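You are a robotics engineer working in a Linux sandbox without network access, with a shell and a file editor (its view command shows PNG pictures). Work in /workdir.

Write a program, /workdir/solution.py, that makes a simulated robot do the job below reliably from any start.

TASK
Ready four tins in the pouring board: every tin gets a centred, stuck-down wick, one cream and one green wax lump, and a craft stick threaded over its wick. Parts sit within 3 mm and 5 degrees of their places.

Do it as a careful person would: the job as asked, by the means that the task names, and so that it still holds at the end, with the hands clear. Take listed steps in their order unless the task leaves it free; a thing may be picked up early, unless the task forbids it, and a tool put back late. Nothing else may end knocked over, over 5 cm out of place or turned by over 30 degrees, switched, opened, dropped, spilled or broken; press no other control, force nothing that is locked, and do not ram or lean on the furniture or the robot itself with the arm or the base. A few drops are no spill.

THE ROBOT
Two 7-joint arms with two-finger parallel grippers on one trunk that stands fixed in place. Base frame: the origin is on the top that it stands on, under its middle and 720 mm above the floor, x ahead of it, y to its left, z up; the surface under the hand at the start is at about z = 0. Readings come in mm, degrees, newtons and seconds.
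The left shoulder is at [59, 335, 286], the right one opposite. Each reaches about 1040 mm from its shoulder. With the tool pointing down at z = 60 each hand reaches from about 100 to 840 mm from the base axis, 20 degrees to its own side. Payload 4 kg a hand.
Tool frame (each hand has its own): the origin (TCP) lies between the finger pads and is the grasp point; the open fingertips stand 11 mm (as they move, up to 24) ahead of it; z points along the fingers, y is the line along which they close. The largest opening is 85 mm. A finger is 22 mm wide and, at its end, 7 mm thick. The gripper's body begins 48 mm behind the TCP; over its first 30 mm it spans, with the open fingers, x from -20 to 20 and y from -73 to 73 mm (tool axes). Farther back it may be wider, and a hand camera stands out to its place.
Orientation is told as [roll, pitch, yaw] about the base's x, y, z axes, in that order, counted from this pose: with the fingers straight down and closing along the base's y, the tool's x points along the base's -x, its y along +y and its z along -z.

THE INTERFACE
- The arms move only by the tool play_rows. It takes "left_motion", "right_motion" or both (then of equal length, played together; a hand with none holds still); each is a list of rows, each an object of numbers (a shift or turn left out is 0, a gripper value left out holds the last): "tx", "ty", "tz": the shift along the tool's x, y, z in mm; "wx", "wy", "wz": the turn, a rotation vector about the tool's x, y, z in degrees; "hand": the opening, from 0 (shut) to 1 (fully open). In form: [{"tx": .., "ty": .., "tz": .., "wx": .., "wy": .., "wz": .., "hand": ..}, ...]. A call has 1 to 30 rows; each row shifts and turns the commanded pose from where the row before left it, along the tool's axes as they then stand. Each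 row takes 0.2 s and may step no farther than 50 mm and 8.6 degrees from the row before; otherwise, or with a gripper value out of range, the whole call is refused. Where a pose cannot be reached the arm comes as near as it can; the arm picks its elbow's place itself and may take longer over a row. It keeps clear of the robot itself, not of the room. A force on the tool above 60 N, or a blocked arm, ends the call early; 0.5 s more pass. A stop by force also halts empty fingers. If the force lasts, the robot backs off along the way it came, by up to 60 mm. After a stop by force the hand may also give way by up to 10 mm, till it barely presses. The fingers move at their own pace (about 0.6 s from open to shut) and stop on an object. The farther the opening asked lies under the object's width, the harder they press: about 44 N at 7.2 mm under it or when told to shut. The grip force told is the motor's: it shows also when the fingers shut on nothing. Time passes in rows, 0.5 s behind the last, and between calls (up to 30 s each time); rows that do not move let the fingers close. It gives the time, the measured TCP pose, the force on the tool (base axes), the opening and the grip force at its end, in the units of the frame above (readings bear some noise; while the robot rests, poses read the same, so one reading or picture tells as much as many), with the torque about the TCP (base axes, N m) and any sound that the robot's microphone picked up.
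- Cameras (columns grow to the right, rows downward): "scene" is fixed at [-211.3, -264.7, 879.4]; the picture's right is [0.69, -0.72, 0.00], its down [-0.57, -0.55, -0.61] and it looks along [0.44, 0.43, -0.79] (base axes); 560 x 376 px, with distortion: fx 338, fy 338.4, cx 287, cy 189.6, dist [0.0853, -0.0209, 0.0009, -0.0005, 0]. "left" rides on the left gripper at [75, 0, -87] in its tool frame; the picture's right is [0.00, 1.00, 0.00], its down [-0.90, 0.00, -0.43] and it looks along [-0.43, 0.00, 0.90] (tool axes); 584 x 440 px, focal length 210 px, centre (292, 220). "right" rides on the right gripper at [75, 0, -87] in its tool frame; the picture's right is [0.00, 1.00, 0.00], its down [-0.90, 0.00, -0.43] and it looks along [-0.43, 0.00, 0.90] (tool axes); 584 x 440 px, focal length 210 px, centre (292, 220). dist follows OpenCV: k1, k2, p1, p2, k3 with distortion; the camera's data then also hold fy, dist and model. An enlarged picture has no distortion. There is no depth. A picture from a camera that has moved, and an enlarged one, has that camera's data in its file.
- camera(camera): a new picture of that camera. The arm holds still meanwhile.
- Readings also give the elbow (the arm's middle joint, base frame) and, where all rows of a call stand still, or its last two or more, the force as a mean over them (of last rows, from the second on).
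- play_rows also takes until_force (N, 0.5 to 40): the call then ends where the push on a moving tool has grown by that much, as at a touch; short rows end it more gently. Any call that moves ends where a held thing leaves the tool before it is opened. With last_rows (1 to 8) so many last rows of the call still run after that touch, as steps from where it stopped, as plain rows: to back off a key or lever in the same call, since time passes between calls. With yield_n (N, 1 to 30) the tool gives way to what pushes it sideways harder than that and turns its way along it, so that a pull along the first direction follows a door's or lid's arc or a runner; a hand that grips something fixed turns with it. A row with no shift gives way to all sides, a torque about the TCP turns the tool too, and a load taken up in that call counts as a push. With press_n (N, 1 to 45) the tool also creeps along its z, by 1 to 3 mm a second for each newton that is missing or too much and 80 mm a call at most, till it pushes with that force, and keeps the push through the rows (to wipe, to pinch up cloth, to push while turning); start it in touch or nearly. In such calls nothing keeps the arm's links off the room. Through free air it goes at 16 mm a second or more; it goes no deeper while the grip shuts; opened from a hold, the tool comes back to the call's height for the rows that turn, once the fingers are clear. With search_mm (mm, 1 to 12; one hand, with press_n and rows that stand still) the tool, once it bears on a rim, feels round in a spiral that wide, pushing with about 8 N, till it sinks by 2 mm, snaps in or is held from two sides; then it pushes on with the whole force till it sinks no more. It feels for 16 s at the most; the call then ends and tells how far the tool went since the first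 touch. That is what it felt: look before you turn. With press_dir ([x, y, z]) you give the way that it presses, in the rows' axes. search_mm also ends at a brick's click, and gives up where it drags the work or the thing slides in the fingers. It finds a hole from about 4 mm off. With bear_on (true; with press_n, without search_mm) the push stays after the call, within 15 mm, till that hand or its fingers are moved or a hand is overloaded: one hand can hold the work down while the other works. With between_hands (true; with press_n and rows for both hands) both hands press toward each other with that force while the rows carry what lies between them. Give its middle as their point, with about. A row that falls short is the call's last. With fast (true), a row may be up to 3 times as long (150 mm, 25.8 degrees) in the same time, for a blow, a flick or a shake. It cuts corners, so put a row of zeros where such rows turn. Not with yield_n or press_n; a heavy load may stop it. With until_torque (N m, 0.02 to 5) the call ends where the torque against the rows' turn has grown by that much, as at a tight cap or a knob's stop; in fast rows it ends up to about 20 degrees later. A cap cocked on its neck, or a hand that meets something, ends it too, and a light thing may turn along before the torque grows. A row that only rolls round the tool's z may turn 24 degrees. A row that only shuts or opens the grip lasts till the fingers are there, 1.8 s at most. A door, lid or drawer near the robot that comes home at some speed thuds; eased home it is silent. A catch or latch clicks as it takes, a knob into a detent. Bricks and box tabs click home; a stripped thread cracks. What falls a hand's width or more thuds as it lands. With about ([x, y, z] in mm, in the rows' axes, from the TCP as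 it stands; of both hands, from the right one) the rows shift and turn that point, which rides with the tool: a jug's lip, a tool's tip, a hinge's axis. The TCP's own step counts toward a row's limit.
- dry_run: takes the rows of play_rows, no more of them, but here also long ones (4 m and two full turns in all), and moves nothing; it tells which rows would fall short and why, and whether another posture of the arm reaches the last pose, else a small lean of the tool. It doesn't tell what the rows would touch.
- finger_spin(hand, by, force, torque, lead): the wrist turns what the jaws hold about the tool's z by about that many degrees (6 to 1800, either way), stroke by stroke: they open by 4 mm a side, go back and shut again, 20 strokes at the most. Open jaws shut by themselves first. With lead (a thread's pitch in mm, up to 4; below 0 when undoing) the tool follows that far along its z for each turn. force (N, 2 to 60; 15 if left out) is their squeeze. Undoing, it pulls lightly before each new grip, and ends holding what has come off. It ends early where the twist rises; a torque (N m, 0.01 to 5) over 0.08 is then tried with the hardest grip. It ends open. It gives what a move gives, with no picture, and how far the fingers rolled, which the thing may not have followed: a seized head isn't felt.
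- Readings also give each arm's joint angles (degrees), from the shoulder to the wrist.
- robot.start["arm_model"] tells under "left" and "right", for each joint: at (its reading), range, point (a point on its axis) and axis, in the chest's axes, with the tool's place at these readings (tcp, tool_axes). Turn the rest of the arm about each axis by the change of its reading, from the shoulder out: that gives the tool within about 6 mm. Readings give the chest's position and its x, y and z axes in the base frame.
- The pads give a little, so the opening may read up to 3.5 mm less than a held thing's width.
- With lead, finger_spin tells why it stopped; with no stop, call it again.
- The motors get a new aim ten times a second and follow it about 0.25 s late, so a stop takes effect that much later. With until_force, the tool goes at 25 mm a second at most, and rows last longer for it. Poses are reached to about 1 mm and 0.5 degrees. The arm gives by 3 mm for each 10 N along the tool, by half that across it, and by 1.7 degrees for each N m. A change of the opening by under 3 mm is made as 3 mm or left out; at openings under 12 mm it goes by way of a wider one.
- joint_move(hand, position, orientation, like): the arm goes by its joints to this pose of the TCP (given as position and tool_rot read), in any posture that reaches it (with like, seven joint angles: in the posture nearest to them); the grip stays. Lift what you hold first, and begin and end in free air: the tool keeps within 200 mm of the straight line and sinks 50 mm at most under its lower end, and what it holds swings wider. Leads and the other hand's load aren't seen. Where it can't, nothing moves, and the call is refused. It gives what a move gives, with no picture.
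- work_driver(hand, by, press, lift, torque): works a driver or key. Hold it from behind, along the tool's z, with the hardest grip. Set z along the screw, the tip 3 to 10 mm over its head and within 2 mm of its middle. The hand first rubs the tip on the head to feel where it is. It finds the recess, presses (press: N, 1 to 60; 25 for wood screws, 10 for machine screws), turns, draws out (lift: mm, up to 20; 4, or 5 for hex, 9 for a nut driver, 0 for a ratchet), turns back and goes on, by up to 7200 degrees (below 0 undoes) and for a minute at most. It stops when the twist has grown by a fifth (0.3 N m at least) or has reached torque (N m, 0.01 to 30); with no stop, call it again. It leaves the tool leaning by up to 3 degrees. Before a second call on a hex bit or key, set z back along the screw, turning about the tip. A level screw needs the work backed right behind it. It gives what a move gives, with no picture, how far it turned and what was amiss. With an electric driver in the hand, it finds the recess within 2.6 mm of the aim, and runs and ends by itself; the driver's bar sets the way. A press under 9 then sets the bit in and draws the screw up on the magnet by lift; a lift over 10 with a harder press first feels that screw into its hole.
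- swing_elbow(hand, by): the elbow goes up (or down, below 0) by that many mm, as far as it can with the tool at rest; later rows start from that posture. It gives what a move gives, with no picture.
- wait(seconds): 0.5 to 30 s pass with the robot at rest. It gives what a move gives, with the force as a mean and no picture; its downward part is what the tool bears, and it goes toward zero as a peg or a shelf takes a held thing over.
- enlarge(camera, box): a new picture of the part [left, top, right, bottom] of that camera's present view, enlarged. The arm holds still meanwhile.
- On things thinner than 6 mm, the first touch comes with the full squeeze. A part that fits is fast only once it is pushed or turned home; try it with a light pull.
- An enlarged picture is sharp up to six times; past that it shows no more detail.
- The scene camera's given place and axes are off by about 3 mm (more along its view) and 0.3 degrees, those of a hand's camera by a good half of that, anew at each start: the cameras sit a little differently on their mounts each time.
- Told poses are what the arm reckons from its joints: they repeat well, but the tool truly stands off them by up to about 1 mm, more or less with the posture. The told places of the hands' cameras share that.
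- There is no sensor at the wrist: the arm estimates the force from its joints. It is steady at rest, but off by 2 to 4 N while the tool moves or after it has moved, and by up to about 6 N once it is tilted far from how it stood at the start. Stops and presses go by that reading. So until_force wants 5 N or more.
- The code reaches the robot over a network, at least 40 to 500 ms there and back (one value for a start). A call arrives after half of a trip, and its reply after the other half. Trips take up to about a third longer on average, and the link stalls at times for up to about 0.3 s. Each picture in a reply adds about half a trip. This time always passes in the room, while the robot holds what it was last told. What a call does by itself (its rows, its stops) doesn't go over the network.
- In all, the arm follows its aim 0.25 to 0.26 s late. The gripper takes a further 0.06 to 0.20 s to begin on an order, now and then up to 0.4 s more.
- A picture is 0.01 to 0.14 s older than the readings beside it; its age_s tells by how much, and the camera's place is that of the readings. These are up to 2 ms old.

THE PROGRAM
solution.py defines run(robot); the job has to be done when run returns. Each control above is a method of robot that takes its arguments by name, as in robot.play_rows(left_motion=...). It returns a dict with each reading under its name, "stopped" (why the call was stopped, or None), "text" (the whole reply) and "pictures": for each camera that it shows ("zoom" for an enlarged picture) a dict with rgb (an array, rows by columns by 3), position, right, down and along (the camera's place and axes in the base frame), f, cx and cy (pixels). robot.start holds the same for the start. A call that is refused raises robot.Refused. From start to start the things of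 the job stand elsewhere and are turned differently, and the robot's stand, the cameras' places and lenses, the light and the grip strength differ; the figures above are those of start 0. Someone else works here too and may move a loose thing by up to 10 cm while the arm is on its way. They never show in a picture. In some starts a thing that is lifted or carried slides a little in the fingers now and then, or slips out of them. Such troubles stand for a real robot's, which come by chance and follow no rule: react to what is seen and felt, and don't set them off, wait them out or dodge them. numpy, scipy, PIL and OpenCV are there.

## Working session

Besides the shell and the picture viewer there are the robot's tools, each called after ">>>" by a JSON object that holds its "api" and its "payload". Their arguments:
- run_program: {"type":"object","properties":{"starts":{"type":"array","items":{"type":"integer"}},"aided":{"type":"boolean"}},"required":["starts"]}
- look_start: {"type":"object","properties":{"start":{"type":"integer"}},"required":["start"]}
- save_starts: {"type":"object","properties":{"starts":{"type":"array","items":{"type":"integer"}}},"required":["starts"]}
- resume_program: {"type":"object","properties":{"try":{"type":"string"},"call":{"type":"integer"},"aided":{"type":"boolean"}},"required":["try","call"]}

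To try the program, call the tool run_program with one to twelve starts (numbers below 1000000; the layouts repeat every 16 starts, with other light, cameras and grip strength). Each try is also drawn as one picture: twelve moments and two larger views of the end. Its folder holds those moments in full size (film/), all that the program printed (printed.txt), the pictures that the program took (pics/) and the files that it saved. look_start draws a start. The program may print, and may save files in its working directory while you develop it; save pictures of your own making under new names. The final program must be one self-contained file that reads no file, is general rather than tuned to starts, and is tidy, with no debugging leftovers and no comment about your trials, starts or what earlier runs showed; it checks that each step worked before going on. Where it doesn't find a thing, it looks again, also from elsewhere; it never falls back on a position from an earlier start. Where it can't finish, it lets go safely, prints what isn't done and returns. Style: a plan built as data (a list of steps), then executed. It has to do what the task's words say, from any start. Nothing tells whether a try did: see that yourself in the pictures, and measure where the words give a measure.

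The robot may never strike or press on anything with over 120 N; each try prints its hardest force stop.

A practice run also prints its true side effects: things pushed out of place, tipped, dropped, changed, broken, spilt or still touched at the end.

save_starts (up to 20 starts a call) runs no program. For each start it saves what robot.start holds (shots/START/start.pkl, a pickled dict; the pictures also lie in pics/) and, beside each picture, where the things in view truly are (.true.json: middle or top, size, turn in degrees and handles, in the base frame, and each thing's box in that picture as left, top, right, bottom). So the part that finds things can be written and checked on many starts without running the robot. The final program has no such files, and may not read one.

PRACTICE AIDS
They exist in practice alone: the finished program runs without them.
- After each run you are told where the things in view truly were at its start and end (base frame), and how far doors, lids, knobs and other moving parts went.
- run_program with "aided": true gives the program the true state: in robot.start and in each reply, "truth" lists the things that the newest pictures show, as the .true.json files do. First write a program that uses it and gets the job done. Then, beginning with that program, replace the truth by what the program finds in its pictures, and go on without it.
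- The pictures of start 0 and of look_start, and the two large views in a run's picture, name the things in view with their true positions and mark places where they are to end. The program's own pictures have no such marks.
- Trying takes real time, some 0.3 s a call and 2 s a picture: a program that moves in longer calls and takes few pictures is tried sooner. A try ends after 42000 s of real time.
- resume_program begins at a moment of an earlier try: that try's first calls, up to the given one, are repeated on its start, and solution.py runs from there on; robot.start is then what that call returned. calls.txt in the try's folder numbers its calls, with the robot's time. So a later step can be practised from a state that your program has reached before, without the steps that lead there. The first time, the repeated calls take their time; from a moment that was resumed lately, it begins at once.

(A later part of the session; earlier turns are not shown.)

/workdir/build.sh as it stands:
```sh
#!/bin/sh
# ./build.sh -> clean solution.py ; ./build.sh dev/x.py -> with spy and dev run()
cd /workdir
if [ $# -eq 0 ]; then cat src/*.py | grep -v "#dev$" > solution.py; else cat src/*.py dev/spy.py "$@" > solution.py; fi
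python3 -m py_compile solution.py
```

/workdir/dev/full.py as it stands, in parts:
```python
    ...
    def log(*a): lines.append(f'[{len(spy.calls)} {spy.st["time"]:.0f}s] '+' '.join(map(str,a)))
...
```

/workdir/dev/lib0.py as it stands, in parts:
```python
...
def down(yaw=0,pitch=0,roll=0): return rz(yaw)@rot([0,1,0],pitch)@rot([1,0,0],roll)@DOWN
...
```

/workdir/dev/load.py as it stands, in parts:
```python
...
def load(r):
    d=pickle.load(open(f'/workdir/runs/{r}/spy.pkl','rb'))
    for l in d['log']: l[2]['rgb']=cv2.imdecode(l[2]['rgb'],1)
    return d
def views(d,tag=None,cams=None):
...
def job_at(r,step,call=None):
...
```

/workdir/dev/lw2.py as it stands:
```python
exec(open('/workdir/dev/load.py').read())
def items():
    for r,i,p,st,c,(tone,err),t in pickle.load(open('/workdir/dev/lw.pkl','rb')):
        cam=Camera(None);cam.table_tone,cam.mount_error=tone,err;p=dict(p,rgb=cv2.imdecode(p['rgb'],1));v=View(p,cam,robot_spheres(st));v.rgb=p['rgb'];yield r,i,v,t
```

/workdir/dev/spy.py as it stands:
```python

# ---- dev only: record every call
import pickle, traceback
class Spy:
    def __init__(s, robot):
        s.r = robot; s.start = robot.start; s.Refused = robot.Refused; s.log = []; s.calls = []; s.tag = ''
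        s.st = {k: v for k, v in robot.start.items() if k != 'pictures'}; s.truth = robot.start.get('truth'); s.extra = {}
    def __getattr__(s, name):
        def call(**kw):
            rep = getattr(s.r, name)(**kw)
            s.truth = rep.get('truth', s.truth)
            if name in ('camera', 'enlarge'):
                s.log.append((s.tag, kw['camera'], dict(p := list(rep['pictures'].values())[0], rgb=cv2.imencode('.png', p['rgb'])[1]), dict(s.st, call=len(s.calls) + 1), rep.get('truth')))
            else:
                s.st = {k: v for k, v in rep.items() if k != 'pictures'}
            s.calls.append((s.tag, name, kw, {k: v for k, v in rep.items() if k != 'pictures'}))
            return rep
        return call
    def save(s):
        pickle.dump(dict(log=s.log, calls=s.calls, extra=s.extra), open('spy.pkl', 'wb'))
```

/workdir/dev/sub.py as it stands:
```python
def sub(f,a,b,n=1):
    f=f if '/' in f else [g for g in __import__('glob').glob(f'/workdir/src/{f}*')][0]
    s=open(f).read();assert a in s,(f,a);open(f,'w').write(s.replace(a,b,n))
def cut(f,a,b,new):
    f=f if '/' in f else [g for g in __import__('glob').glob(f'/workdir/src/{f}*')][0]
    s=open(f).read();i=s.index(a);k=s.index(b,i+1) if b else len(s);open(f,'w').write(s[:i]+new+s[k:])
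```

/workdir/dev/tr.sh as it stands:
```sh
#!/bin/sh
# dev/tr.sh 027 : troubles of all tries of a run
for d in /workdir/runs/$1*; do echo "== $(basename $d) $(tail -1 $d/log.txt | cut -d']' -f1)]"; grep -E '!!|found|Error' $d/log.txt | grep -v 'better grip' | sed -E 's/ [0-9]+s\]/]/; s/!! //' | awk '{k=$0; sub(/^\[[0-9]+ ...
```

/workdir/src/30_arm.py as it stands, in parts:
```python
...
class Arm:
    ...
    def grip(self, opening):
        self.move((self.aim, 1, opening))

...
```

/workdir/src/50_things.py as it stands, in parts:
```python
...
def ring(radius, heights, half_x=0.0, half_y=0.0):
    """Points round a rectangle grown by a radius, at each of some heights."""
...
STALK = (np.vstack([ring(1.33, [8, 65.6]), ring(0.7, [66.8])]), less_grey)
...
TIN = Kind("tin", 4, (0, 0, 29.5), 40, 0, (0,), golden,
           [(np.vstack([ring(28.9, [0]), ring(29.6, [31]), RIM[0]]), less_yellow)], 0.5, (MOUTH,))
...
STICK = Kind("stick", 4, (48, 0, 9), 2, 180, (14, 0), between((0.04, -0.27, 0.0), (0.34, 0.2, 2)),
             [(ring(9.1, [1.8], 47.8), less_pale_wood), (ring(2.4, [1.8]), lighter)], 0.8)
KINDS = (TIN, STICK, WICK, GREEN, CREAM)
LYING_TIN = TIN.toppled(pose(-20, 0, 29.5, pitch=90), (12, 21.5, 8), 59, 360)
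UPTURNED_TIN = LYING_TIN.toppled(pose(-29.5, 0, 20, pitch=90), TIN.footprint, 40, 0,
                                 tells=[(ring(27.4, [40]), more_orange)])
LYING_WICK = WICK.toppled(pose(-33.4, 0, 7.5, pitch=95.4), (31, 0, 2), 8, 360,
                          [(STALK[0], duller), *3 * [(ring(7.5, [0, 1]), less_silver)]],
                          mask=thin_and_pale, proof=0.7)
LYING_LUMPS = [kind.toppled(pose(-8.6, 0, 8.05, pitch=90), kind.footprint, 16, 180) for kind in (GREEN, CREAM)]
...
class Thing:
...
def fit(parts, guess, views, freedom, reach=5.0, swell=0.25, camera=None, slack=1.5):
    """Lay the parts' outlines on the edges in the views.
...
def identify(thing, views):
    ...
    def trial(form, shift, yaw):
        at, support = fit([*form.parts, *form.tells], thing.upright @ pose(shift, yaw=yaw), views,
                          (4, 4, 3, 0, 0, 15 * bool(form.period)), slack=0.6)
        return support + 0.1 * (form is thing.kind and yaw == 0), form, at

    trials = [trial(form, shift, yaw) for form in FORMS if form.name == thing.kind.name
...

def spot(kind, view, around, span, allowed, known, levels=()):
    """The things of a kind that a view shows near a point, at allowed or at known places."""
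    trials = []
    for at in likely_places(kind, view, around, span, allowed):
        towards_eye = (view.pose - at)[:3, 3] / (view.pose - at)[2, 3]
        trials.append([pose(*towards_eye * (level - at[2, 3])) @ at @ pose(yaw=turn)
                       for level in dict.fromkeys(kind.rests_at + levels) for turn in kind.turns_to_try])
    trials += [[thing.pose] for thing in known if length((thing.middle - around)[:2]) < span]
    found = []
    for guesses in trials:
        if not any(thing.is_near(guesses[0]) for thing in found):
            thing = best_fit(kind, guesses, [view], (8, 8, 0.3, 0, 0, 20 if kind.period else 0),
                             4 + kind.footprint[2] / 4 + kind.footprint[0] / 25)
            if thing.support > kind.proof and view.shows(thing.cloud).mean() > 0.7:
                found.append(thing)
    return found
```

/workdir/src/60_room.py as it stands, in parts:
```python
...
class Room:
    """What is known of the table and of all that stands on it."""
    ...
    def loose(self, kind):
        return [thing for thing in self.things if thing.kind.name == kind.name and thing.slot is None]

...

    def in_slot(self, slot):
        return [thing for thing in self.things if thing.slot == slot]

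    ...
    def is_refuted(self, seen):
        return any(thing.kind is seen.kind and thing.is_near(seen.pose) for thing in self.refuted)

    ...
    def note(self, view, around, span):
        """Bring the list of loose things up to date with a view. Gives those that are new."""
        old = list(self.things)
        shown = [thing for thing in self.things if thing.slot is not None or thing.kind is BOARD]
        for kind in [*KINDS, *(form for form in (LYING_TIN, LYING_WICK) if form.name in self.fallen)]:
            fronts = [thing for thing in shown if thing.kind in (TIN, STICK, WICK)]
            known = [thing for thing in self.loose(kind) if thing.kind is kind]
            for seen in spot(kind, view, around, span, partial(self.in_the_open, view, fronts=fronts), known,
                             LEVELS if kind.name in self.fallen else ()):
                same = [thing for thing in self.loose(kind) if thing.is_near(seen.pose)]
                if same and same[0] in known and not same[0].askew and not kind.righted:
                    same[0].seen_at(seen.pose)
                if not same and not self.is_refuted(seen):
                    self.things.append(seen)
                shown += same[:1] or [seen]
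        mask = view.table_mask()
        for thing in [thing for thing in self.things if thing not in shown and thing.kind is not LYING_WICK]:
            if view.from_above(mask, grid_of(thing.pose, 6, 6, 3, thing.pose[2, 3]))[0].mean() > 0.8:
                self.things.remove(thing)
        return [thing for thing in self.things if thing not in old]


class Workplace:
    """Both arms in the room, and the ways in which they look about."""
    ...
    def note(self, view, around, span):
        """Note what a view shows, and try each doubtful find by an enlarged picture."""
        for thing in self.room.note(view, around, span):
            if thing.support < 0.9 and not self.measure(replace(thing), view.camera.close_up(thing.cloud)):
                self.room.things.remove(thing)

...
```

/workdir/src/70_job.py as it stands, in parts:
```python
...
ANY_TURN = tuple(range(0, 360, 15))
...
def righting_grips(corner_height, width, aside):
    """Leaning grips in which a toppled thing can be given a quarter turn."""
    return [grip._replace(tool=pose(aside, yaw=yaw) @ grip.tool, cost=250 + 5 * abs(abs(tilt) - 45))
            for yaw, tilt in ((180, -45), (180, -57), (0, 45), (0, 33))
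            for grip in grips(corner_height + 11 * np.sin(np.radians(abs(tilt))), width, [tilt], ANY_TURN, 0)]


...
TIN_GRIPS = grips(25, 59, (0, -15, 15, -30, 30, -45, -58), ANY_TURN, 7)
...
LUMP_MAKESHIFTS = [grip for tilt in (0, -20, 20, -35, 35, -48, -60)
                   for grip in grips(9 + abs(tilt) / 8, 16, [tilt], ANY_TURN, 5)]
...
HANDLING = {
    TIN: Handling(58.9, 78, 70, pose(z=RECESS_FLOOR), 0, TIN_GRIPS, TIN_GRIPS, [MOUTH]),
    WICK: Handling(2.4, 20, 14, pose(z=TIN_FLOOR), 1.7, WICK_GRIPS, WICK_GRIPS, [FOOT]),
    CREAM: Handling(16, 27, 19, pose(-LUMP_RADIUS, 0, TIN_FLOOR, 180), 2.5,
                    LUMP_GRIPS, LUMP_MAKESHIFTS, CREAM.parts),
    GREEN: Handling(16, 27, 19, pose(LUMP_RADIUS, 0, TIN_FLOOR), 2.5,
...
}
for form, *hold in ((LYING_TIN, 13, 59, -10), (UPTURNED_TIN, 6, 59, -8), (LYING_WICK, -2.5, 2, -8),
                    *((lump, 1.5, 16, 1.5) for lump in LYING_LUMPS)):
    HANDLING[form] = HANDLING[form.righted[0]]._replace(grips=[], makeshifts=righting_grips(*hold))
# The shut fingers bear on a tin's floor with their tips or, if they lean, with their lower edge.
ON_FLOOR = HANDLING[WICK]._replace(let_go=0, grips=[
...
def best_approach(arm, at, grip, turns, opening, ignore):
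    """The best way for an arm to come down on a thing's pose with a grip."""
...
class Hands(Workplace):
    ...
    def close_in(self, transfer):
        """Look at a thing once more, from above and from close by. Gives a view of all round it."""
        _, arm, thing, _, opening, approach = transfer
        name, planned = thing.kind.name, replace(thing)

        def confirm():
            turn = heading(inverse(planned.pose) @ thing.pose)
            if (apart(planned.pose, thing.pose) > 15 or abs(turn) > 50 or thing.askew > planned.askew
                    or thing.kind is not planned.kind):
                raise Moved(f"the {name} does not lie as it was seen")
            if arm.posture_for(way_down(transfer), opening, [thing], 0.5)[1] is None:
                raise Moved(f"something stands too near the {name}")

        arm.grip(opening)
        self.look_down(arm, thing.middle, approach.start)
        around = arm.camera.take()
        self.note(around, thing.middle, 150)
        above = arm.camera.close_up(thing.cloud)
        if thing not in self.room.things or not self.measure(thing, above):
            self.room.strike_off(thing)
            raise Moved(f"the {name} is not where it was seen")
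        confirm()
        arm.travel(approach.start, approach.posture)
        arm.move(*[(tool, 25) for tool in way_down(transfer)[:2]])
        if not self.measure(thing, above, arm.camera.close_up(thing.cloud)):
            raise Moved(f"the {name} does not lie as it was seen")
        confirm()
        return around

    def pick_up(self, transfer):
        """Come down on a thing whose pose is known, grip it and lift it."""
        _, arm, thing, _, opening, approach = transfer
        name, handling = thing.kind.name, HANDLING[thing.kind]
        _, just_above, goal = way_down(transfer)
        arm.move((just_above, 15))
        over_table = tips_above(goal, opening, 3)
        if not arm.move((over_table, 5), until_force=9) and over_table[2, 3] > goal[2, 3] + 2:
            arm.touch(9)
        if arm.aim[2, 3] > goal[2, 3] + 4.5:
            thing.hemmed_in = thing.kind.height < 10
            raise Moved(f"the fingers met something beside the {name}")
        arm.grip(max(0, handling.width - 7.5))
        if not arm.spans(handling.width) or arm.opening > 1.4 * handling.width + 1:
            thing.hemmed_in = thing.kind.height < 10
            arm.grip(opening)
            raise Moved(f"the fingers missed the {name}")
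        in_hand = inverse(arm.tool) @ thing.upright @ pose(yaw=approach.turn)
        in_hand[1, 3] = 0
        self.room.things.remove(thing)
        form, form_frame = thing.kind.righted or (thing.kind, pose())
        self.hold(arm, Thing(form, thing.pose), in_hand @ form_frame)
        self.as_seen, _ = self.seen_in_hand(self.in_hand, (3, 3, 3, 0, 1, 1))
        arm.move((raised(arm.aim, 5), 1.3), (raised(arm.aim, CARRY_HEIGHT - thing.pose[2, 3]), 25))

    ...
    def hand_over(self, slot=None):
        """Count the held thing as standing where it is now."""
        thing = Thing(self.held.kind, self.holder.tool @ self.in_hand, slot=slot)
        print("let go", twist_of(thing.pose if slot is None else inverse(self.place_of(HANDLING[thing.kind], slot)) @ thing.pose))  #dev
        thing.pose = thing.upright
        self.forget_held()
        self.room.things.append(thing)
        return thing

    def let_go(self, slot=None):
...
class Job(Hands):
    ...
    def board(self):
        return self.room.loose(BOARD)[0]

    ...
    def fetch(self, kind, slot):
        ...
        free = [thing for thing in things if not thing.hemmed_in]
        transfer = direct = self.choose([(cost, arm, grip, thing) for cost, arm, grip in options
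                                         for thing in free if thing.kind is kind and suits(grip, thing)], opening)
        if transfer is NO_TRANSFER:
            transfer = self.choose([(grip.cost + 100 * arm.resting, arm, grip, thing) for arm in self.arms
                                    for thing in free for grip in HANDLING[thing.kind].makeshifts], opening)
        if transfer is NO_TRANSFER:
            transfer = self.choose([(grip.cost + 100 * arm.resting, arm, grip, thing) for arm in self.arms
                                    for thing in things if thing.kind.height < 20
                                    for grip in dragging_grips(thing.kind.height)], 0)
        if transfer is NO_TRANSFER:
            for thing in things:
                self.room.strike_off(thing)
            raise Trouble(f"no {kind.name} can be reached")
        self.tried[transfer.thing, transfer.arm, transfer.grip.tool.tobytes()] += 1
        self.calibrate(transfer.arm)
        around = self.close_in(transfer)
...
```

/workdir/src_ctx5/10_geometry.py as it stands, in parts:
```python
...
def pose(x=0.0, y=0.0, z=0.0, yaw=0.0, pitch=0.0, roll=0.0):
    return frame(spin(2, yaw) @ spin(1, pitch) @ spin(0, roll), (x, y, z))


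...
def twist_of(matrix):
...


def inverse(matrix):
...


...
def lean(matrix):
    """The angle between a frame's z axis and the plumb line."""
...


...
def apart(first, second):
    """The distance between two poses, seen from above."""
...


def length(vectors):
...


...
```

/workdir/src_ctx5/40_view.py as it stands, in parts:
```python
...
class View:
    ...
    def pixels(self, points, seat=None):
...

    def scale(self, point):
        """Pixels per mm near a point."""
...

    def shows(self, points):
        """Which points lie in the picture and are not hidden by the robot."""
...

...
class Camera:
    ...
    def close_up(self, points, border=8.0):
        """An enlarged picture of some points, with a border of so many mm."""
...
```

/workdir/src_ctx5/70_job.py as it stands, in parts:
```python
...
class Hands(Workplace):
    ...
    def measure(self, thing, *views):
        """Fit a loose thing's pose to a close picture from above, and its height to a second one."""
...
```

View /workdir/pics/m.png

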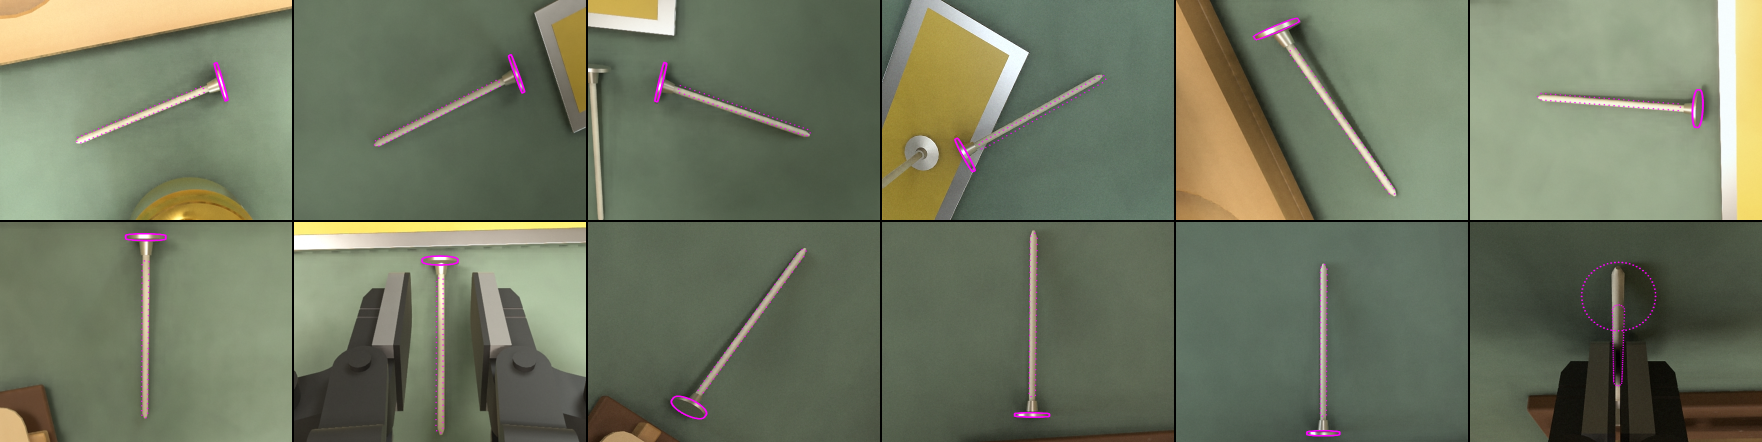

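```bash
cd /workdir && python3 - <<'E'
exec(open('dev/sub.py').read())
sub('50','''[(STALK[0], duller), *3 * [(ring(7.5, [0, 1]), less_silver)]],
                          mask=thin_and_pale, proof=0.7)''','''[(STALK[0], duller), *2 * [(ring(7.5, [0, 1]), less_cream)]],
                          mask=thin_and_pale, proof=0.7)''')
sub('50','''        return support + 0.1 * (form is thing.kind and yaw == 0), form, at
''','''        in_sight = views[0].shows(Thing(form, at).cloud).mean()
        return support * in_sight + 0.1 * (form is thing.kind and yaw == 0), form, at
''')
sub('60','''        for kind in [*KINDS, *(form for form in (LYING_TIN, LYING_WICK) if form.name in self.fallen)]:
''','''        toppled = [form for form in (LYING_TIN, LYING_WICK) if form.name in self.fallen]
        for kind in filter(self.wants, [*KINDS, *toppled]):
''')
sub('60','''                if not same and not self.is_refuted(seen):
''','''                if not (same or self.is_refuted(seen) or kind.righted and covers(view, seen, shown)):
''')
sub('60','''    def in_slot(self, slot):''','''    def wants(self, kind):
        """Whether some thing of a kind is not yet in the board."""
        return sum(thing.kind.name == kind.name for thing in self.things) - len(self.loose(kind)) < kind.count

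    def add(self, thing):
        """Note a thing that was put down. With the last of a kind in the board, none is loose."""
        self.things.append(thing)
        self.things = [other for other in self.things if other.slot is not None or self.wants(other.kind)]

    def in_slot(self, slot):''')
sub('70','''        self.room.things.append(thing)
        return thing
''','''        self.room.add(thing)
        return thing
''')
sub('50','''def spot(kind,''','''def covers(view, thing, others):
    """Whether a thing shows in a view just where one of its like among the others does."""
    return any(length(view.pixels(other.middle) - view.pixels(thing.middle)) < 18 * view.scale(thing.middle)
               for other in others if other.kind.name == thing.kind.name)


def portrait(camera, thing):
    return camera.close_up(thing.cloud, 18 if thing.kind is LYING_WICK else 8)


def spot(kind,''')
sub('60','view.camera.close_up(thing.cloud)','portrait(view.camera, thing)')
sub('70','above = arm.camera.close_up(thing.cloud)','above = portrait(arm.camera, thing)')
sub('70','above, arm.camera.close_up(thing.cloud))','above, portrait(arm.camera, thing))')
sub('70','''for form, *hold in ((LYING_TIN, 13, 59, -10), (UPTURNED_TIN, 6, 59, -8), (LYING_WICK, -2.5, 2, -8),
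                    *((lump, 1.5, 16, 1.5) for lump in LYING_LUMPS)):
    HANDLING[form] = HANDLING[form.righted[0]]._replace(grips=[], makeshifts=righting_grips(*hold))
''','''HANDLING |= {
    form: HANDLING[form.righted[0]]._replace(
        grips=[], makeshifts=righting + [grip._replace(cost=grip.cost + 900) for grip in shifting])
    for form, righting, shifting in (
        (LYING_TIN, righting_grips(13, 59, -10), TIN_GRIPS[:3]),
        (UPTURNED_TIN, righting_grips(6, 59, -8), TIN_GRIPS[:3]),
        (LYING_WICK, righting_grips(-2.5, 2, -8), grips(3, 2, (0, -15, 15), ANY_TURN, 3)),
        *((lump, righting_grips(1.5, 16, 1.5), LUMP_MAKESHIFTS[:3]) for lump in LYING_LUMPS))}
''')
sub('70','''        form, form_frame = thing.kind.righted or (thing.kind, pose())
''','''        form, form_frame = lean(arm.tool) > 25 and thing.kind.righted or (thing.kind, pose())
''')
s=open('src/70_job.py').read();s=s.replace('thing.hemmed_in = thing.kind.height < 10','thing.hemmed_in = thing.kind is STICK').replace('for thing in things if thing.kind.height < 20','for thing in things if thing.kind.period in (90, 180)');open('src/70_job.py','w').write(s)
E
python3 - <<'E' 2>&1 | tail -50 | cut -c1-250
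exec(open('dev/lw2.py').read())
class W: room=Room()
W.room.fallen={'wick'}
for r,i,v,t in list(items())[:-1]:
    z=0 if t['centre'][2]<6 else 4
    c=[fit(LYING_WICK.parts[:1],pose(*t['centre'][:2],z,yaw),[v],(.01,2,.01,0,0,8)) for yaw in range(0,180,12)];at=max(c,key=lambda x:x[1])[0]
    at=max((fit(LYING_WICK.parts[1:2],at@pose(yaw=y),[v],(1,1,.01,0,0,.01),2) for y in (0,180)),key=lambda x:x[1])[0];o=[]
    for sh,y in ((0,0),(9,0),(-6,180),(5,180)):
        th=Thing(LYING_WICK,at@pose(sh,.5,0,y));ok=Workplace.measure(W,th,v);o.append((ok and 'ok' or 'NO',th.trials,np.round(twist_of(inverse(at)@th.pose)[[0,2,5]]).astype(int).tolist(),round(float(th.support),2)))
    print(r,i,*o)
j=job_at('043_start129',7,183)
tin=Thing(LYING_TIN,pose(664,403,0,0));d=load('043_start129');v=views(d,[67])[0];j.room.fallen={'tin'};j.room.things=[t for t in j.room.things if t not in j.room.loose(TIN)]
new=j.room.note(v,np.array([664,403,0]),200);print([(t.kind.name,twist_of(t.pose)) for t in new]);t=new[0]
for g in HANDLING[LYING_TIN].makeshifts: print(g.cost,[round(best_approach(a,t.upright,g.tool,[0],78,[t]).cost,0) for a in j.arms],[round(best_approach(a,t.upright,g.tool,[0],78,j.room.things).cost,0) for a in j.arms])
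print([(x.kind.name,np.round((inverse(t.pose)@x.pose)[:2,3])) for x in j.room.things if apart(x.pose,t.pose)<120])
E
```

```text
Traceback (most recent call last):
  File "<stdin>", line 1, in <module>
  File "<string>", line 1, in <module>
  File "<string>", line 4, in <module>
  File "/workdir/src/70_job.py", line 56, in <module>
    form: HANDLING[form.righted[0]]._replace(
          ~~~~~~~~^^^^^^^^^^^^^^^^^
KeyError: <__main__.Kind object at 0x7fc49ad5c7c0>
```

```bash
cd /workdir && python3 - <<'E'
exec(open('dev/sub.py').read())
cut('70','HANDLING |= {','# The shut fingers bear on a tin','''# A toppled thing is righted if there is room for that, or else first carried to where there is.
for form, righting, carrying in (
        (LYING_TIN, righting_grips(13, 59, -10), TIN_GRIPS[:3]),
        (UPTURNED_TIN, righting_grips(6, 59, -8), TIN_GRIPS[:3]),
        (LYING_WICK, righting_grips(-2.5, 2, -8), grips(3, 2, (0, -15, 15), ANY_TURN, 3)),
        *((lump, righting_grips(1.5, 16, 1.5), LUMP_MAKESHIFTS[:3]) for lump in LYING_LUMPS)):
    HANDLING[form] = HANDLING[form.righted[0]]._replace(
        grips=[], makeshifts=righting + [grip._replace(cost=grip.cost + 900) for grip in carrying])
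''')
E
grep -n -B1 -A2 "The shut fingers bear on a tin" src/70_job.py | cut -c1-120
cat > dev/lw3.py <<'E'
exec(open('dev/lw2.py').read())
class W: room=Room()
W.room.fallen={'wick'}
for r,i,v,t in list(items())[:-1]:
    z=0 if t['centre'][2]<6 else 4
    c=[fit(LYING_WICK.parts[:1],pose(*t['centre'][:2],z,yaw),[v],(.01,2,.01,0,0,8)) for yaw in range(0,180,12)];at=max(c,key=lambda x:x[1])[0]
    at=max((fit(LYING_WICK.parts[1:2],at@pose(yaw=y),[v],(1,1,.01,0,0,.01),2) for y in (0,180)),key=lambda x:x[1])[0];o=[]
    for sh,y in ((0,0),(9,0),(-6,180),(5,180)):
        th=Thing(LYING_WICK,at@pose(sh,.5,0,y));ok=Workplace.measure(W,th,v);o.append((ok and 'ok' or 'NO',th.trials,np.round(twist_of(inverse(at)@th.pose)[[0,2,5]]).astype(int).tolist(),round(float(th.support),2)))
    print(r,i,*o)
E
python3 dev/lw3.py 2>&1 | tail -14 | cut -c1-220
python3 - <<'E' 2>&1 | tail -14 | cut -c1-250
exec(open('dev/load.py').read())
j=job_at('043_start129',7,183)
d=load('043_start129');v=views(d,[67])[0];j.room.fallen={'tin'};j.room.things=[t for t in j.room.things if t not in j.room.loose(TIN)]
new=j.room.note(v,np.array([664,403,0]),200);print([(t.kind.name,twist_of(t.pose)) for t in new]);t=new[0]
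for g in HANDLING[LYING_TIN].makeshifts: print(g.cost,[round(best_approach(a,t.upright,g.tool,[0],78,[t]).cost,0) for a in j.arms],[round(best_approach(a,t.upright,g.tool,[0],78,j.room.things).cost,0) for a in j.arms])
print([(x.kind.name,np.round((inverse(t.pose)@x.pose)[:2,3])) for x in j.room.things if apart(x.pose,t.pose)<120])
E
```

```text
62-        grips=[], makeshifts=righting + [grip._replace(cost=grip.cost + 900) for grip in carrying])
63:# The shut fingers bear on a tin's floor with their tips or, if they lean, with their lower edge.
64-ON_FLOOR = HANDLING[WICK]._replace(let_go=0, grips=[
65-    grip for side in (0, -1, 1) for grip in grips(1.9 * abs(side), 0, [10 * side], ANY_TURN, 0, -10 * side)])
037_start104 78 ('ok', [58, 86], [0, 0, 0], 0.95) ('ok', [86, 87], [0, 0, 0], 0.95) ('ok', [60, 77], [0, 0, 0], 0.95) ('ok', [76, 77], [0, 0, 0], 0.95)
037_start109 47 ('ok', [67, 103], [0, 0, 0], 0.97) ('ok', [57, 103], [0, 0, 0], 0.97) ('ok', [61, 93], [0, 0, 0], 0.97) ('ok', [93, 93], [0, 0, 0], 0.97)
037_start109 55 ('ok', [57, 90], [0, 0, 0], 0.89) ('ok', [90, 90], [0, 0, 0], 0.89) ('ok', [59, 81], [0, 0, 0], 0.89) ('ok', [60, 81], [0, 0, 0], 0.89)
037_start97 60 ('ok', [56, 86], [-1, -4, 0], 0.89) ('ok', [55, 86], [-1, -4, 0], 0.89) ('ok', [54, 76], [-1, -4, 0], 0.89) ('ok', [54, 76], [-1, -4, 0], 0.89)
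039_start104 95 ('ok', [54, 95], [0, 0, 0], 0.98) ('ok', [54, 95], [0, 0, 0], 0.98) ('ok', [61, 85], [0, 0, 0], 0.98) ('ok', [60, 85], [0, 0, 0], 0.98)
043_start134 117 ('ok', [63, 75], [0, 0, 0], 0.78) ('ok', [75, 75], [0, 0, 0], 0.78) ('ok', [57, 65], [0, 0, 0], 0.78) ('ok', [57, 65], [0, 0, 0], 0.78)
043_start134 125 ('ok', [56, 85], [0, 0, 0], 0.79) ('ok', [56, 85], [0, 0, 0], 0.79) ('ok', [63, 75], [0, 0, 0], 0.79) ('ok', [63, 75], [0, 0, 0], 0.79)
043_start134 126 ('ok', [66, 84], [0, 0, 0], 0.82) ('ok', [66, 84], [0, 0, 0], 0.82) ('ok', [57, 74], [0, 0, 0], 0.82) ('ok', [56, 73], [0, 0, 0], 0.82)
043_start135 110 ('ok', [64, 88], [0, 0, 0], 0.87) ('ok', [57, 62], [8, -11, 7], 0.75) ('ok', [53, 78], [0, 0, 0], 0.86) ('ok', [55, 77], [0, 0, 0], 0.87)
043_start135 120 ('ok', [68, 98], [0, 0, 0], 0.97) ('ok', [68, 98], [0, 0, 0], 0.97) ('ok', [60, 88], [0, 0, 0], 0.97) ('ok', [60, 88], [0, 0, 0], 0.97)
043_start135 127 ('ok', [60, 94], [0, 0, 0], 0.98) ('ok', [61, 93], [0, 0, 0], 0.98) ('ok', [60, 84], [0, 0, 0], 0.98) ('ok', [83, 84], [0, 0, 0], 0.98)
[('tin', array([664.17, 402.33,  -0.2 ,   0.  ,   0.  , 141.54]))]
250 [inf, inf] [np.float64(66.0), inf]
310 [inf, inf] [np.float64(104.0), inf]
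250 [inf, inf] [np.float64(39.0), inf]
310 [inf, inf] [np.float64(7.0), inf]
900.0 [np.float64(40.0), inf] [np.float64(3.0), inf]
975.0 [np.float64(59.0), inf] [np.float64(14.0), inf]
1005.0 [np.float64(41.0), inf] [np.float64(3.0), inf]
[('green lump', array([63., 25.])), ('green lump', array([ -6., -36.])), ('tin', array([0., 0.]))]
```

```bash
cd /workdir && cat > dev/t2.sh <<'E'
#!/bin/sh
/workdir/dev/tr.sh $1 | sed -E 's/ (is not where it was seen)/ NW/; s/ does not lie as it was seen/ NL/; s/ +found \[.*\]/ found/; s/tin [1-4], //; s/: injected/ DROP/; s/[a-z ]+: the / /' | cut -c1-90 | awk '/^==/{printf "\n%s",$0;next}{printf " %s",$0}END{print ""}' | cut -c1-1100
grep -c FAILED /workdir/runs/$1*/log.txt | sed 's/.*start//; s/.log.txt//' | tr '\n' ' '
E
chmod +x dev/t2.sh; ./build.sh dev/full.py dev/inject.py
```

```text
(no output)
```

>>> {"api": "run_program", "payload": {"starts": [129,134,136,137,138,139,141,142], "aided": true}}

```text
start 129: the program ran to its end; ended at 1087 s after 694 calls; force stops 0; side effects: none; picture: runs/044_start129/film.png
truly, at the start (base frame, mm): pouring board middle [393.0, 220.0, 9.0], turned -30.0 degrees; small gold tin middle [798.0, 403.0, 20.0], turned -14.0 degrees; sticky-footed wick middle [205.0, 208.0, 37.0], turned -72.0 degrees; soy wax lump middle [423.0, 455.0, 9.0], turned -88.0 degrees; green wax lump middle [600.0, 423.0, 9.0], turned -163.0 degrees; drilled craft stick middle [324.0, 70.0, 15.0], turned -129.0 degrees; small gold tin middle [612.0, 534.0, 20.0], turned -9.0 degrees; sticky-footed wick middle [161.0, 193.0, 37.0], turned -72.0 degrees; soy wax lump middle [587.0, 687.0, 9.0], turned -123.0 degrees; green wax lump middle [713.0, 527.0, 15.0], turned 174.0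 degrees; drilled craft stick middle [294.0, 32.0, 15.0], turned -129.0 degrees; small gold tin middle [616.0, 307.0, 20.0], turned -87.0 degrees; sticky-footed wick middle [118.0, 179.0, 37.0], turned -72.0 degrees; soy wax lump middle [493.0, 536.0, 9.0], turned -170.0 degrees; green wax lump middle [766.0, 514.0, 15.0], turned -26.0 degrees; drilled craft stick middle [263.0, -5.0, 15.0], turned -129.0 degrees
truly, at the end (base frame, mm): pouring board middle [392.0, 220.0, 9.0], turned -30.0 degrees; small gold tin middle [293.0, 276.0, 28.0], turned -20.0 degrees; sticky-footed wick middle [492.0, 164.0, 44.0], turned -4.0 degrees; soy wax lump middle [507.0, 156.0, 19.0], turned -29.0 degrees; green wax lump middle [477.0, 172.0, 19.0], turned 61.0 degrees; drilled craft stick middle [294.0, 276.0, 49.0], turned -30.0 degrees; small gold tin middle [359.0, 239.0, 28.0], turned -84.0 degrees; sticky-footed wick middle [425.0, 201.0, 45.0], turned -95.0 degrees; soy wax lump middle [308.0, 268.0, 19.0], turned -29.0 degrees; green wax lump middle [344.0, 248.0, 19.0], turned -120.0 degrees; drilled craft stick middle [492.0, 164.0, 49.0], turned -29.0 degrees; small gold tin middle [426.0, 202.0, 28.0], turned -127.0 degrees; sticky-footed wick middle [294.0, 276.0, 44.0], turned -57.0 degrees; soy wax lump middle [440.0, 194.0, 20.0], turned 151.0 degrees; green wax lump middle [279.0, 285.0, 19.0], turned 60.0 degrees; drilled craft stick middle [425.0, 201.0, 49.0], turned -29.0 degrees

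start 134: the program ran to its end; ended at 1294 s after 764 calls; force stops 0; side effects: none; picture: runs/044_start134/film.png
truly, at the start (base frame, mm): pouring board middle [270.0, 11.0, 9.0], turned -79.0 degrees; small gold tin middle [351.0, 556.0, 20.0], turned -33.0 degrees; sticky-footed wick middle [170.0, -231.0, 37.0], turned 29.0 degrees; soy wax lump middle [160.0, 120.0, 9.0], turned 53.0 degrees; green wax lump middle [168.0, 382.0, 9.0], turned 41.0 degrees; drilled craft stick middle [357.0, -262.0, 15.0], turned -53.0 degrees; small gold tin middle [543.0, -42.0, 20.0], turned -69.0 degrees; sticky-footed wick middle [193.0, -271.0, 37.0], turned 29.0 degrees; soy wax lump middle [441.0, -7.0, 9.0], turned -113.0 degrees; green wax lump middle [249.0, 298.0, 9.0], turned -172.0 degrees; drilled craft stick middle [386.0, -301.0, 15.0], turned -53.0 degrees; small gold tin middle [375.0, 284.0, 20.0], turned 117.0 degrees; sticky-footed wick middle [215.0, -312.0, 37.0], turned 29.0 degrees; soy wax lump middle [488.0, 370.0, 9.0], turned 19.0 degrees; green wax lump middle [286.0, 356.0, 15.0], turned 175.0 degrees; drilled craft stick middle [415.0, -339.0, 15.0], turned -53.0 degrees
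truly, at the end (base frame, mm): pouring board middle [271.0, 9.0, 9.0], turned -79.0 degrees; small gold tin middle [263.0, 46.0, 28.0], turned -112.0 degrees; sticky-footed wick middle [293.0, -103.0, 45.0], turned 50.0 degrees; soy wax lump middle [267.0, 29.0, 19.0], turned -168.0 degrees; green wax lump middle [246.0, 137.0, 19.0], turned -169.0 degrees; drilled craft stick middle [293.0, -103.0, 49.0], turned -79.0 degrees; small gold tin middle [293.0, -103.0, 28.0], turned -103.0 degrees; sticky-footed wick middle [249.0, 120.0, 44.0], turned 179.0 degrees; soy wax lump middle [297.0, -119.0, 20.0], turned -79.0 degrees; green wax lump middle [260.0, 62.0, 19.0], turned 101.0 degrees; drilled craft stick middle [263.0, 46.0, 49.0], turned -79.0 degrees; small gold tin middle [249.0, 120.0, 28.0], turned 126.0 degrees; sticky-footed wick middle [278.0, -29.0, 44.0], turned -20.0 degrees; soy wax lump middle [281.0, -45.0, 19.0], turned 11.0 degrees; green wax lump middle [290.0, -87.0, 20.0], turned -169.0 degrees; drilled craft stick middle [278.0, -29.0, 49.0], turned -79.0 degrees

start 136: the program ran to its end; ended at 1225 s after 757 calls; force stops 0; side effects: none; picture: runs/044_start136/film.png
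truly, at the start (base frame, mm): pouring board middle [319.0, 97.0, 9.0], turned -95.0 degrees; small gold tin middle [452.0, 45.0, 20.0], turned -40.0 degrees; sticky-footed wick middle [174.0, -101.0, 37.0], turned 8.0 degrees; soy wax lump middle [420.0, 234.0, 9.0], turned -162.0 degrees; green wax lump middle [276.0, 426.0, 9.0], turned 99.0 degrees; drilled craft stick middle [407.0, -132.0, 15.0], turned -92.0 degrees; small gold tin middle [199.0, 351.0, 20.0], turned -171.0 degrees; sticky-footed wick middle [180.0, -147.0, 37.0], turned 8.0 degrees; soy wax lump middle [547.0, 218.0, 9.0], turned -37.0 degrees; green wax lump middle [485.0, 411.0, 9.0], turned -91.0 degrees; drilled craft stick middle [406.0, -180.0, 15.0], turned -92.0 degrees; small gold tin middle [155.0, 587.0, 20.0], turned -3.0 degrees; sticky-footed wick middle [187.0, -192.0, 37.0], turned 8.0 degrees; green wax lump middle [346.0, 405.0, 9.0], turned 172.0 degrees; drilled craft stick middle [404.0, -228.0, 15.0], turned -92.0 degrees; small gold tin middle [179.0, 20.0, 20.0], turned 29.0 degrees
truly, at the end (base frame, mm): pouring board middle [320.0, 98.0, 9.0], turned -95.0 degrees; small gold tin middle [310.0, -15.0, 28.0], turned -70.0 degrees; sticky-footed wick middle [237.0, -81.0, 4.0], turned -102.0 degrees; green wax lump middle [325.0, 153.0, 20.0], turned -95.0 degrees; drilled craft stick middle [310.0, -15.0, 49.0], turned -95.0 degrees; small gold tin middle [483.0, -31.0, 20.0], turned -110.0 degrees; sticky-footed wick middle [317.0, 61.0, 45.0], turned 1.0 degrees; soy wax lump middle [314.0, 44.0, 20.0], turned -95.0 degrees; drilled craft stick middle [317.0, 61.0, 49.0], turned -95.0 degrees; small gold tin middle [323.0, 137.0, 28.0], turned 142.0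 degrees; sticky-footed wick middle [310.0, -15.0, 45.0], turned 3.0 degrees; soy wax lump middle [322.0, 120.0, 20.0], turned -5.0 degrees; green wax lump middle [318.0, 77.0, 20.0], turned 175.0 degrees; drilled craft stick middle [325.0, 137.0, 49.0], turned -95.0 degrees; small gold tin middle [316.0, 61.0, 28.0], turned 9.0 degrees; sticky-footed wick middle [324.0, 137.0, 45.0], turned 46.0 degrees

start 137: the program ran to its end; ended at 1030 s after 722 calls; force stops 0; side effects: none; picture: runs/044_start137/film.png
truly, at the start (base frame, mm): pouring board middle [310.0, 293.0, 9.0], turned -90.0 degrees; small gold tin middle [413.0, 652.0, 20.0], turned 142.0 degrees; sticky-footed wick middle [203.0, 112.0, 37.0], turned 5.0 degrees; soy wax lump middle [446.0, 558.0, 9.0], turned -26.0 degrees; green wax lump middle [517.0, 452.0, 9.0], turned 2.0 degrees; drilled craft stick middle [471.0, 68.0, 15.0], turned -123.0 degrees; small gold tin middle [371.0, 549.0, 20.0], turned -100.0 degrees; sticky-footed wick middle [207.0, 66.0, 37.0], turned 5.0 degrees; soy wax lump middle [273.0, 855.0, 9.0], turned 6.0 degrees; green wax lump middle [220.0, 433.0, 9.0], turned 83.0 degrees; drilled craft stick middle [446.0, 27.0, 15.0], turned -123.0 degrees; small gold tin middle [118.0, 435.0, 20.0], turned 139.0 degrees; sticky-footed wick middle [210.0, 20.0, 37.0], turned 5.0 degrees; soy wax lump middle [413.0, 724.0, 9.0], turned -136.0 degrees; green wax lump middle [289.0, 614.0, 8.0], turned 172.0 degrees; drilled craft stick middle [420.0, -13.0, 15.0], turned -123.0 degrees
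truly, at the end (base frame, mm): pouring board middle [311.0, 293.0, 9.0], turned -90.0 degrees; small gold tin middle [310.0, 407.0, 28.0], turned 119.0 degrees; green wax lump middle [312.0, 196.0, 19.0], turned -180.0 degrees; drilled craft stick middle [313.0, 179.0, 49.0], turned -90.0 degrees; small gold tin middle [312.0, 255.0, 28.0], turned 155.0 degrees; sticky-footed wick middle [311.0, 331.0, 45.0], turned 64.0 degrees; soy wax lump middle [310.0, 390.0, 19.0], turned 91.0 degrees; green wax lump middle [310.0, 425.0, 19.0], turned -89.0 degrees; drilled craft stick middle [312.0, 332.0, 49.0], turned -90.0 degrees; small gold tin middle [311.0, 331.0, 28.0], turned 169.0 degrees; sticky-footed wick middle [311.0, 256.0, 45.0], turned 21.0 degrees; soy wax lump middle [311.0, 314.0, 20.0], turned -179.0 degrees; green wax lump middle [311.0, 348.0, 20.0], turned 90.0 degrees; drilled craft stick middle [312.0, 256.0, 49.0], turned -90.0 degrees; small gold tin middle [312.0, 179.0, 28.0], turned -121.0 degrees; sticky-footed wick middle [311.0, 407.0, 44.0], turned 156.0 degrees

start 138: the program ran to its end; ended at 1282 s after 772 calls; force stops 0; side effects: none; picture: runs/044_start138/film.png
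truly, at the start (base frame, mm): pouring board middle [325.0, 199.0, 9.0], turned -86.0 degrees; small gold tin middle [475.0, 205.0, 20.0], turned 57.0 degrees; sticky-footed wick middle [198.0, -42.0, 37.0], turned -31.0 degrees; soy wax lump middle [201.0, 246.0, 9.0], turned -34.0 degrees; green wax lump middle [402.0, 745.0, 9.0], turned 91.0 degrees; drilled craft stick middle [366.0, -36.0, 15.0], turned -65.0 degrees; small gold tin middle [355.0, 509.0, 20.0], turned 20.0 degrees; sticky-footed wick middle [174.0, -82.0, 37.0], turned -31.0 degrees; green wax lump middle [184.0, 404.0, 9.0], turned 80.0 degrees; drilled craft stick middle [387.0, -80.0, 15.0], turned -65.0 degrees; small gold tin middle [40.0, 563.0, 20.0], turned -142.0 degrees; sticky-footed wick middle [151.0, -122.0, 37.0], turned -31.0 degrees; soy wax lump middle [457.0, 592.0, 9.0], turned -111.0 degrees; green wax lump middle [446.0, 356.0, 9.0], turned 85.0 degrees; drilled craft stick middle [408.0, -123.0, 15.0], turned -65.0 degrees; small gold tin middle [263.0, 460.0, 20.0], turned -8.0 degrees
truly, at the end (base frame, mm): pouring board middle [326.0, 199.0, 9.0], turned -86.0 degrees; small gold tin middle [334.0, 86.0, 28.0], turned 25.0 degrees; sticky-footed wick middle [335.0, 86.0, 44.0], turned -20.0 degrees; soy wax lump middle [318.0, 296.0, 19.0], turned -176.0 degrees; green wax lump middle [327.0, 179.0, 20.0], turned 5.0 degrees; drilled craft stick middle [317.0, 313.0, 49.0], turned 95.0 degrees; small gold tin middle [328.0, 161.0, 28.0], turned -32.0 degrees; sticky-footed wick middle [323.0, 237.0, 44.0], turned 59.0 degrees; soy wax lump middle [330.0, 144.0, 20.0], turned 94.0 degrees; green wax lump middle [321.0, 254.0, 19.0], turned -176.0 degrees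; drilled craft stick middle [335.0, 85.0, 49.0], turned -86.0 degrees; small gold tin middle [317.0, 313.0, 28.0], turned -137.0 degrees; sticky-footed wick middle [329.0, 162.0, 45.0], turned 75.0 degrees; soy wax lump middle [335.0, 69.0, 19.0], turned -176.0 degrees; green wax lump middle [315.0, 329.0, 19.0], turned 94.0 degrees; drilled craft stick middle [329.0, 162.0, 49.0], turned -86.0 degrees

start 139: the program ran to its end; ended at 1135 s after 676 calls; force stops 0; side effects: none; picture: runs/044_start139/film.png
truly, at the start (base frame, mm): pouring board middle [278.0, 37.0, 9.0], turned -5.0 degrees; small gold tin middle [287.0, 257.0, 20.0], turned 129.0 degrees; sticky-footed wick middle [204.0, -136.0, 37.0], turned -24.0 degrees; soy wax lump middle [6.0, 397.0, 9.0], turned 82.0 degrees; green wax lump middle [265.0, 326.0, 9.0], turned 25.0 degrees; drilled craft stick middle [440.0, -108.0, 15.0], turned -117.0 degrees; small gold tin middle [49.0, 208.0, 20.0], turned -166.0 degrees; sticky-footed wick middle [185.0, -178.0, 37.0], turned -24.0 degrees; soy wax lump middle [176.0, 402.0, 9.0], turned 82.0 degrees; green wax lump middle [261.0, 448.0, 9.0], turned -167.0 degrees; drilled craft stick middle [418.0, -150.0, 15.0], turned -117.0 degrees; small gold tin middle [17.0, 498.0, 20.0], turned 26.0 degrees; sticky-footed wick middle [166.0, -220.0, 37.0], turned -24.0 degrees; soy wax lump middle [382.0, 629.0, 9.0], turned -127.0 degrees; green wax lump middle [403.0, 298.0, 9.0], turned -173.0 degrees; drilled craft stick middle [396.0, -193.0, 15.0], turned -117.0 degrees
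truly, at the end (base frame, mm): pouring board middle [278.0, 37.0, 9.0], turned -5.0 degrees; small gold tin middle [165.0, 47.0, 31.0], turned -81.0 degrees; sticky-footed wick middle [392.0, 26.0, 44.0], turned -58.0 degrees; soy wax lump middle [6.0, 397.0, 9.0], turned 82.0 degrees; green wax lump middle [280.0, 292.0, 9.0], turned 25.0 degrees; drilled craft stick middle [391.0, 26.0, 49.0], turned 175.0 degrees; small gold tin middle [240.0, 40.0, 28.0], turned -95.0 degrees; sticky-footed wick middle [185.0, -134.0, 7.0], turned 3.0 degrees; soy wax lump middle [257.0, 38.0, 20.0], turned 85.0 degrees; green wax lump middle [223.0, 41.0, 20.0], turned 85.0 degrees; drilled craft stick middle [315.0, 33.0, 49.0], turned 175.0 degrees; small gold tin middle [316.0, 33.0, 28.0], turned -39.0 degrees; sticky-footed wick middle [316.0, 33.0, 44.0], turned -89.0 degrees; soy wax lump middle [409.0, 25.0, 19.0], turned -94.0 degrees; green wax lump middle [375.0, 28.0, 19.0], turned -95.0 degrees; drilled craft stick middle [240.0, 39.0, 49.0], turned 175.0 degrees

start 141: the program ran to its end; ended at 1464 s after 941 calls; force stops 0; side effects: none; picture: runs/044_start141/film.png
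truly, at the start (base frame, mm): pouring board middle [427.0, 279.0, 9.0], turned -18.0 degrees; small gold tin middle [66.0, 669.0, 20.0], turned -115.0 degrees; sticky-footed wick middle [244.0, 102.0, 37.0], turned -20.0 degrees; soy wax lump middle [99.0, 494.0, 9.0], turned 105.0 degrees; green wax lump middle [454.0, 854.0, 9.0], turned 22.0 degrees; drilled craft stick middle [367.0, 49.0, 15.0], turned -72.0 degrees; small gold tin middle [175.0, 326.0, 20.0], turned -52.0 degrees; sticky-footed wick middle [228.0, 59.0, 37.0], turned -20.0 degrees; soy wax lump middle [321.0, 713.0, 15.0], turned -128.0 degrees; green wax lump middle [322.0, 579.0, 9.0], turned 88.0 degrees; drilled craft stick middle [381.0, 3.0, 15.0], turned -72.0 degrees; small gold tin middle [439.0, 506.0, 20.0], turned -20.0 degrees; sticky-footed wick middle [212.0, 16.0, 37.0], turned -20.0 degrees; soy wax lump middle [351.0, 438.0, 9.0], turned -13.0 degrees; green wax lump middle [353.0, 475.0, 9.0], turned -51.0 degrees; drilled craft stick middle [396.0, -43.0, 15.0], turned -72.0 degrees
truly, at the end (base frame, mm): pouring board middle [427.0, 279.0, 9.0], turned -18.0 degrees; small gold tin middle [391.0, 291.0, 28.0], turned 27.0 degrees; sticky-footed wick middle [318.0, 314.0, 44.0], turned 176.0 degrees; soy wax lump middle [479.0, 262.0, 20.0], turned -17.0 degrees; green wax lump middle [375.0, 296.0, 19.0], turned 162.0 degrees; drilled craft stick middle [535.0, 244.0, 49.0], turned -18.0 degrees; small gold tin middle [463.0, 267.0, 28.0], turned -100.0 degrees; sticky-footed wick middle [390.0, 291.0, 44.0], turned 16.0 degrees; green wax lump middle [448.0, 272.0, 20.0], turned 72.0 degrees; drilled craft stick middle [318.0, 314.0, 49.0], turned -18.0 degrees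; small gold tin middle [536.0, 244.0, 28.0], turned -82.0 degrees; sticky-footed wick middle [464.0, 267.0, 45.0], turned 33.0 degrees; soy wax lump middle [335.0, 309.0, 19.0], turned 72.0 degrees; drilled craft stick middle [463.0, 267.0, 49.0], turned -18.0 degrees; small gold tin middle [318.0, 314.0, 28.0], turned -55.0 degrees; soy wax lump middle [408.0, 286.0, 19.0], turned -18.0 degrees

start 142: the program ran to its end; ended at 1141 s after 753 calls; force stops 0; side effects: none; picture: runs/044_start142/film.png
truly, at the start (base frame, mm): pouring board middle [503.0, 130.0, 9.0], turned -57.0 degrees; small gold tin middle [683.0, 431.0, 20.0], turned -147.0 degrees; sticky-footed wick middle [254.0, 219.0, 37.0], turned -65.0 degrees; soy wax lump middle [440.0, 609.0, 9.0], turned 99.0 degrees; green wax lump middle [742.0, 565.0, 15.0], turned 173.0 degrees; drilled craft stick middle [331.0, 23.0, 15.0], turned -149.0 degrees; small gold tin middle [412.0, 409.0, 20.0], turned 137.0 degrees; sticky-footed wick middle [213.0, 200.0, 37.0], turned -65.0 degrees; soy wax lump middle [678.0, 161.0, 9.0], turned -81.0 degrees; green wax lump middle [613.0, 614.0, 9.0], turned -64.0 degrees; drilled craft stick middle [289.0, -2.0, 15.0], turned -149.0 degrees; small gold tin middle [474.0, 539.0, 20.0], turned 120.0 degrees; sticky-footed wick middle [171.0, 180.0, 37.0], turned -65.0 degrees; soy wax lump middle [871.0, 557.0, 15.0], turned -76.0 degrees; green wax lump middle [581.0, 460.0, 9.0], turned 43.0 degrees; drilled craft stick middle [248.0, -26.0, 15.0], turned -149.0 degrees
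truly, at the end (base frame, mm): pouring board middle [503.0, 129.0, 9.0], turned -57.0 degrees; small gold tin middle [566.0, 34.0, 28.0], turned 127.0 degrees; soy wax lump middle [533.0, 83.0, 19.0], turned 33.0 degrees; drilled craft stick middle [447.0, 34.0, 1.0], turned 29.0 degrees; small gold tin middle [501.0, 386.0, 20.0], turned -127.0 degrees; sticky-footed wick middle [524.0, 97.0, 44.0], turned -121.0 degrees; green wax lump middle [474.0, 174.0, 20.0], turned -56.0 degrees; drilled craft stick middle [567.0, 32.0, 49.0], turned -57.0 degrees; small gold tin middle [524.0, 97.0, 28.0], turned 18.0 degrees; sticky-footed wick middle [483.0, 161.0, 45.0], turned -98.0 degrees; soy wax lump middle [492.0, 146.0, 20.0], turned -56.0 degrees; green wax lump middle [515.0, 111.0, 19.0], turned 33.0 degrees; drilled craft stick middle [524.0, 96.0, 49.0], turned -57.0 degrees; small gold tin middle [482.0, 161.0, 28.0], turned 9.0 degrees; sticky-footed wick middle [130.0, 160.0, 37.0], turned -70.0 degrees; drilled craft stick middle [482.0, 160.0, 49.0], turned -57.0 degrees
```

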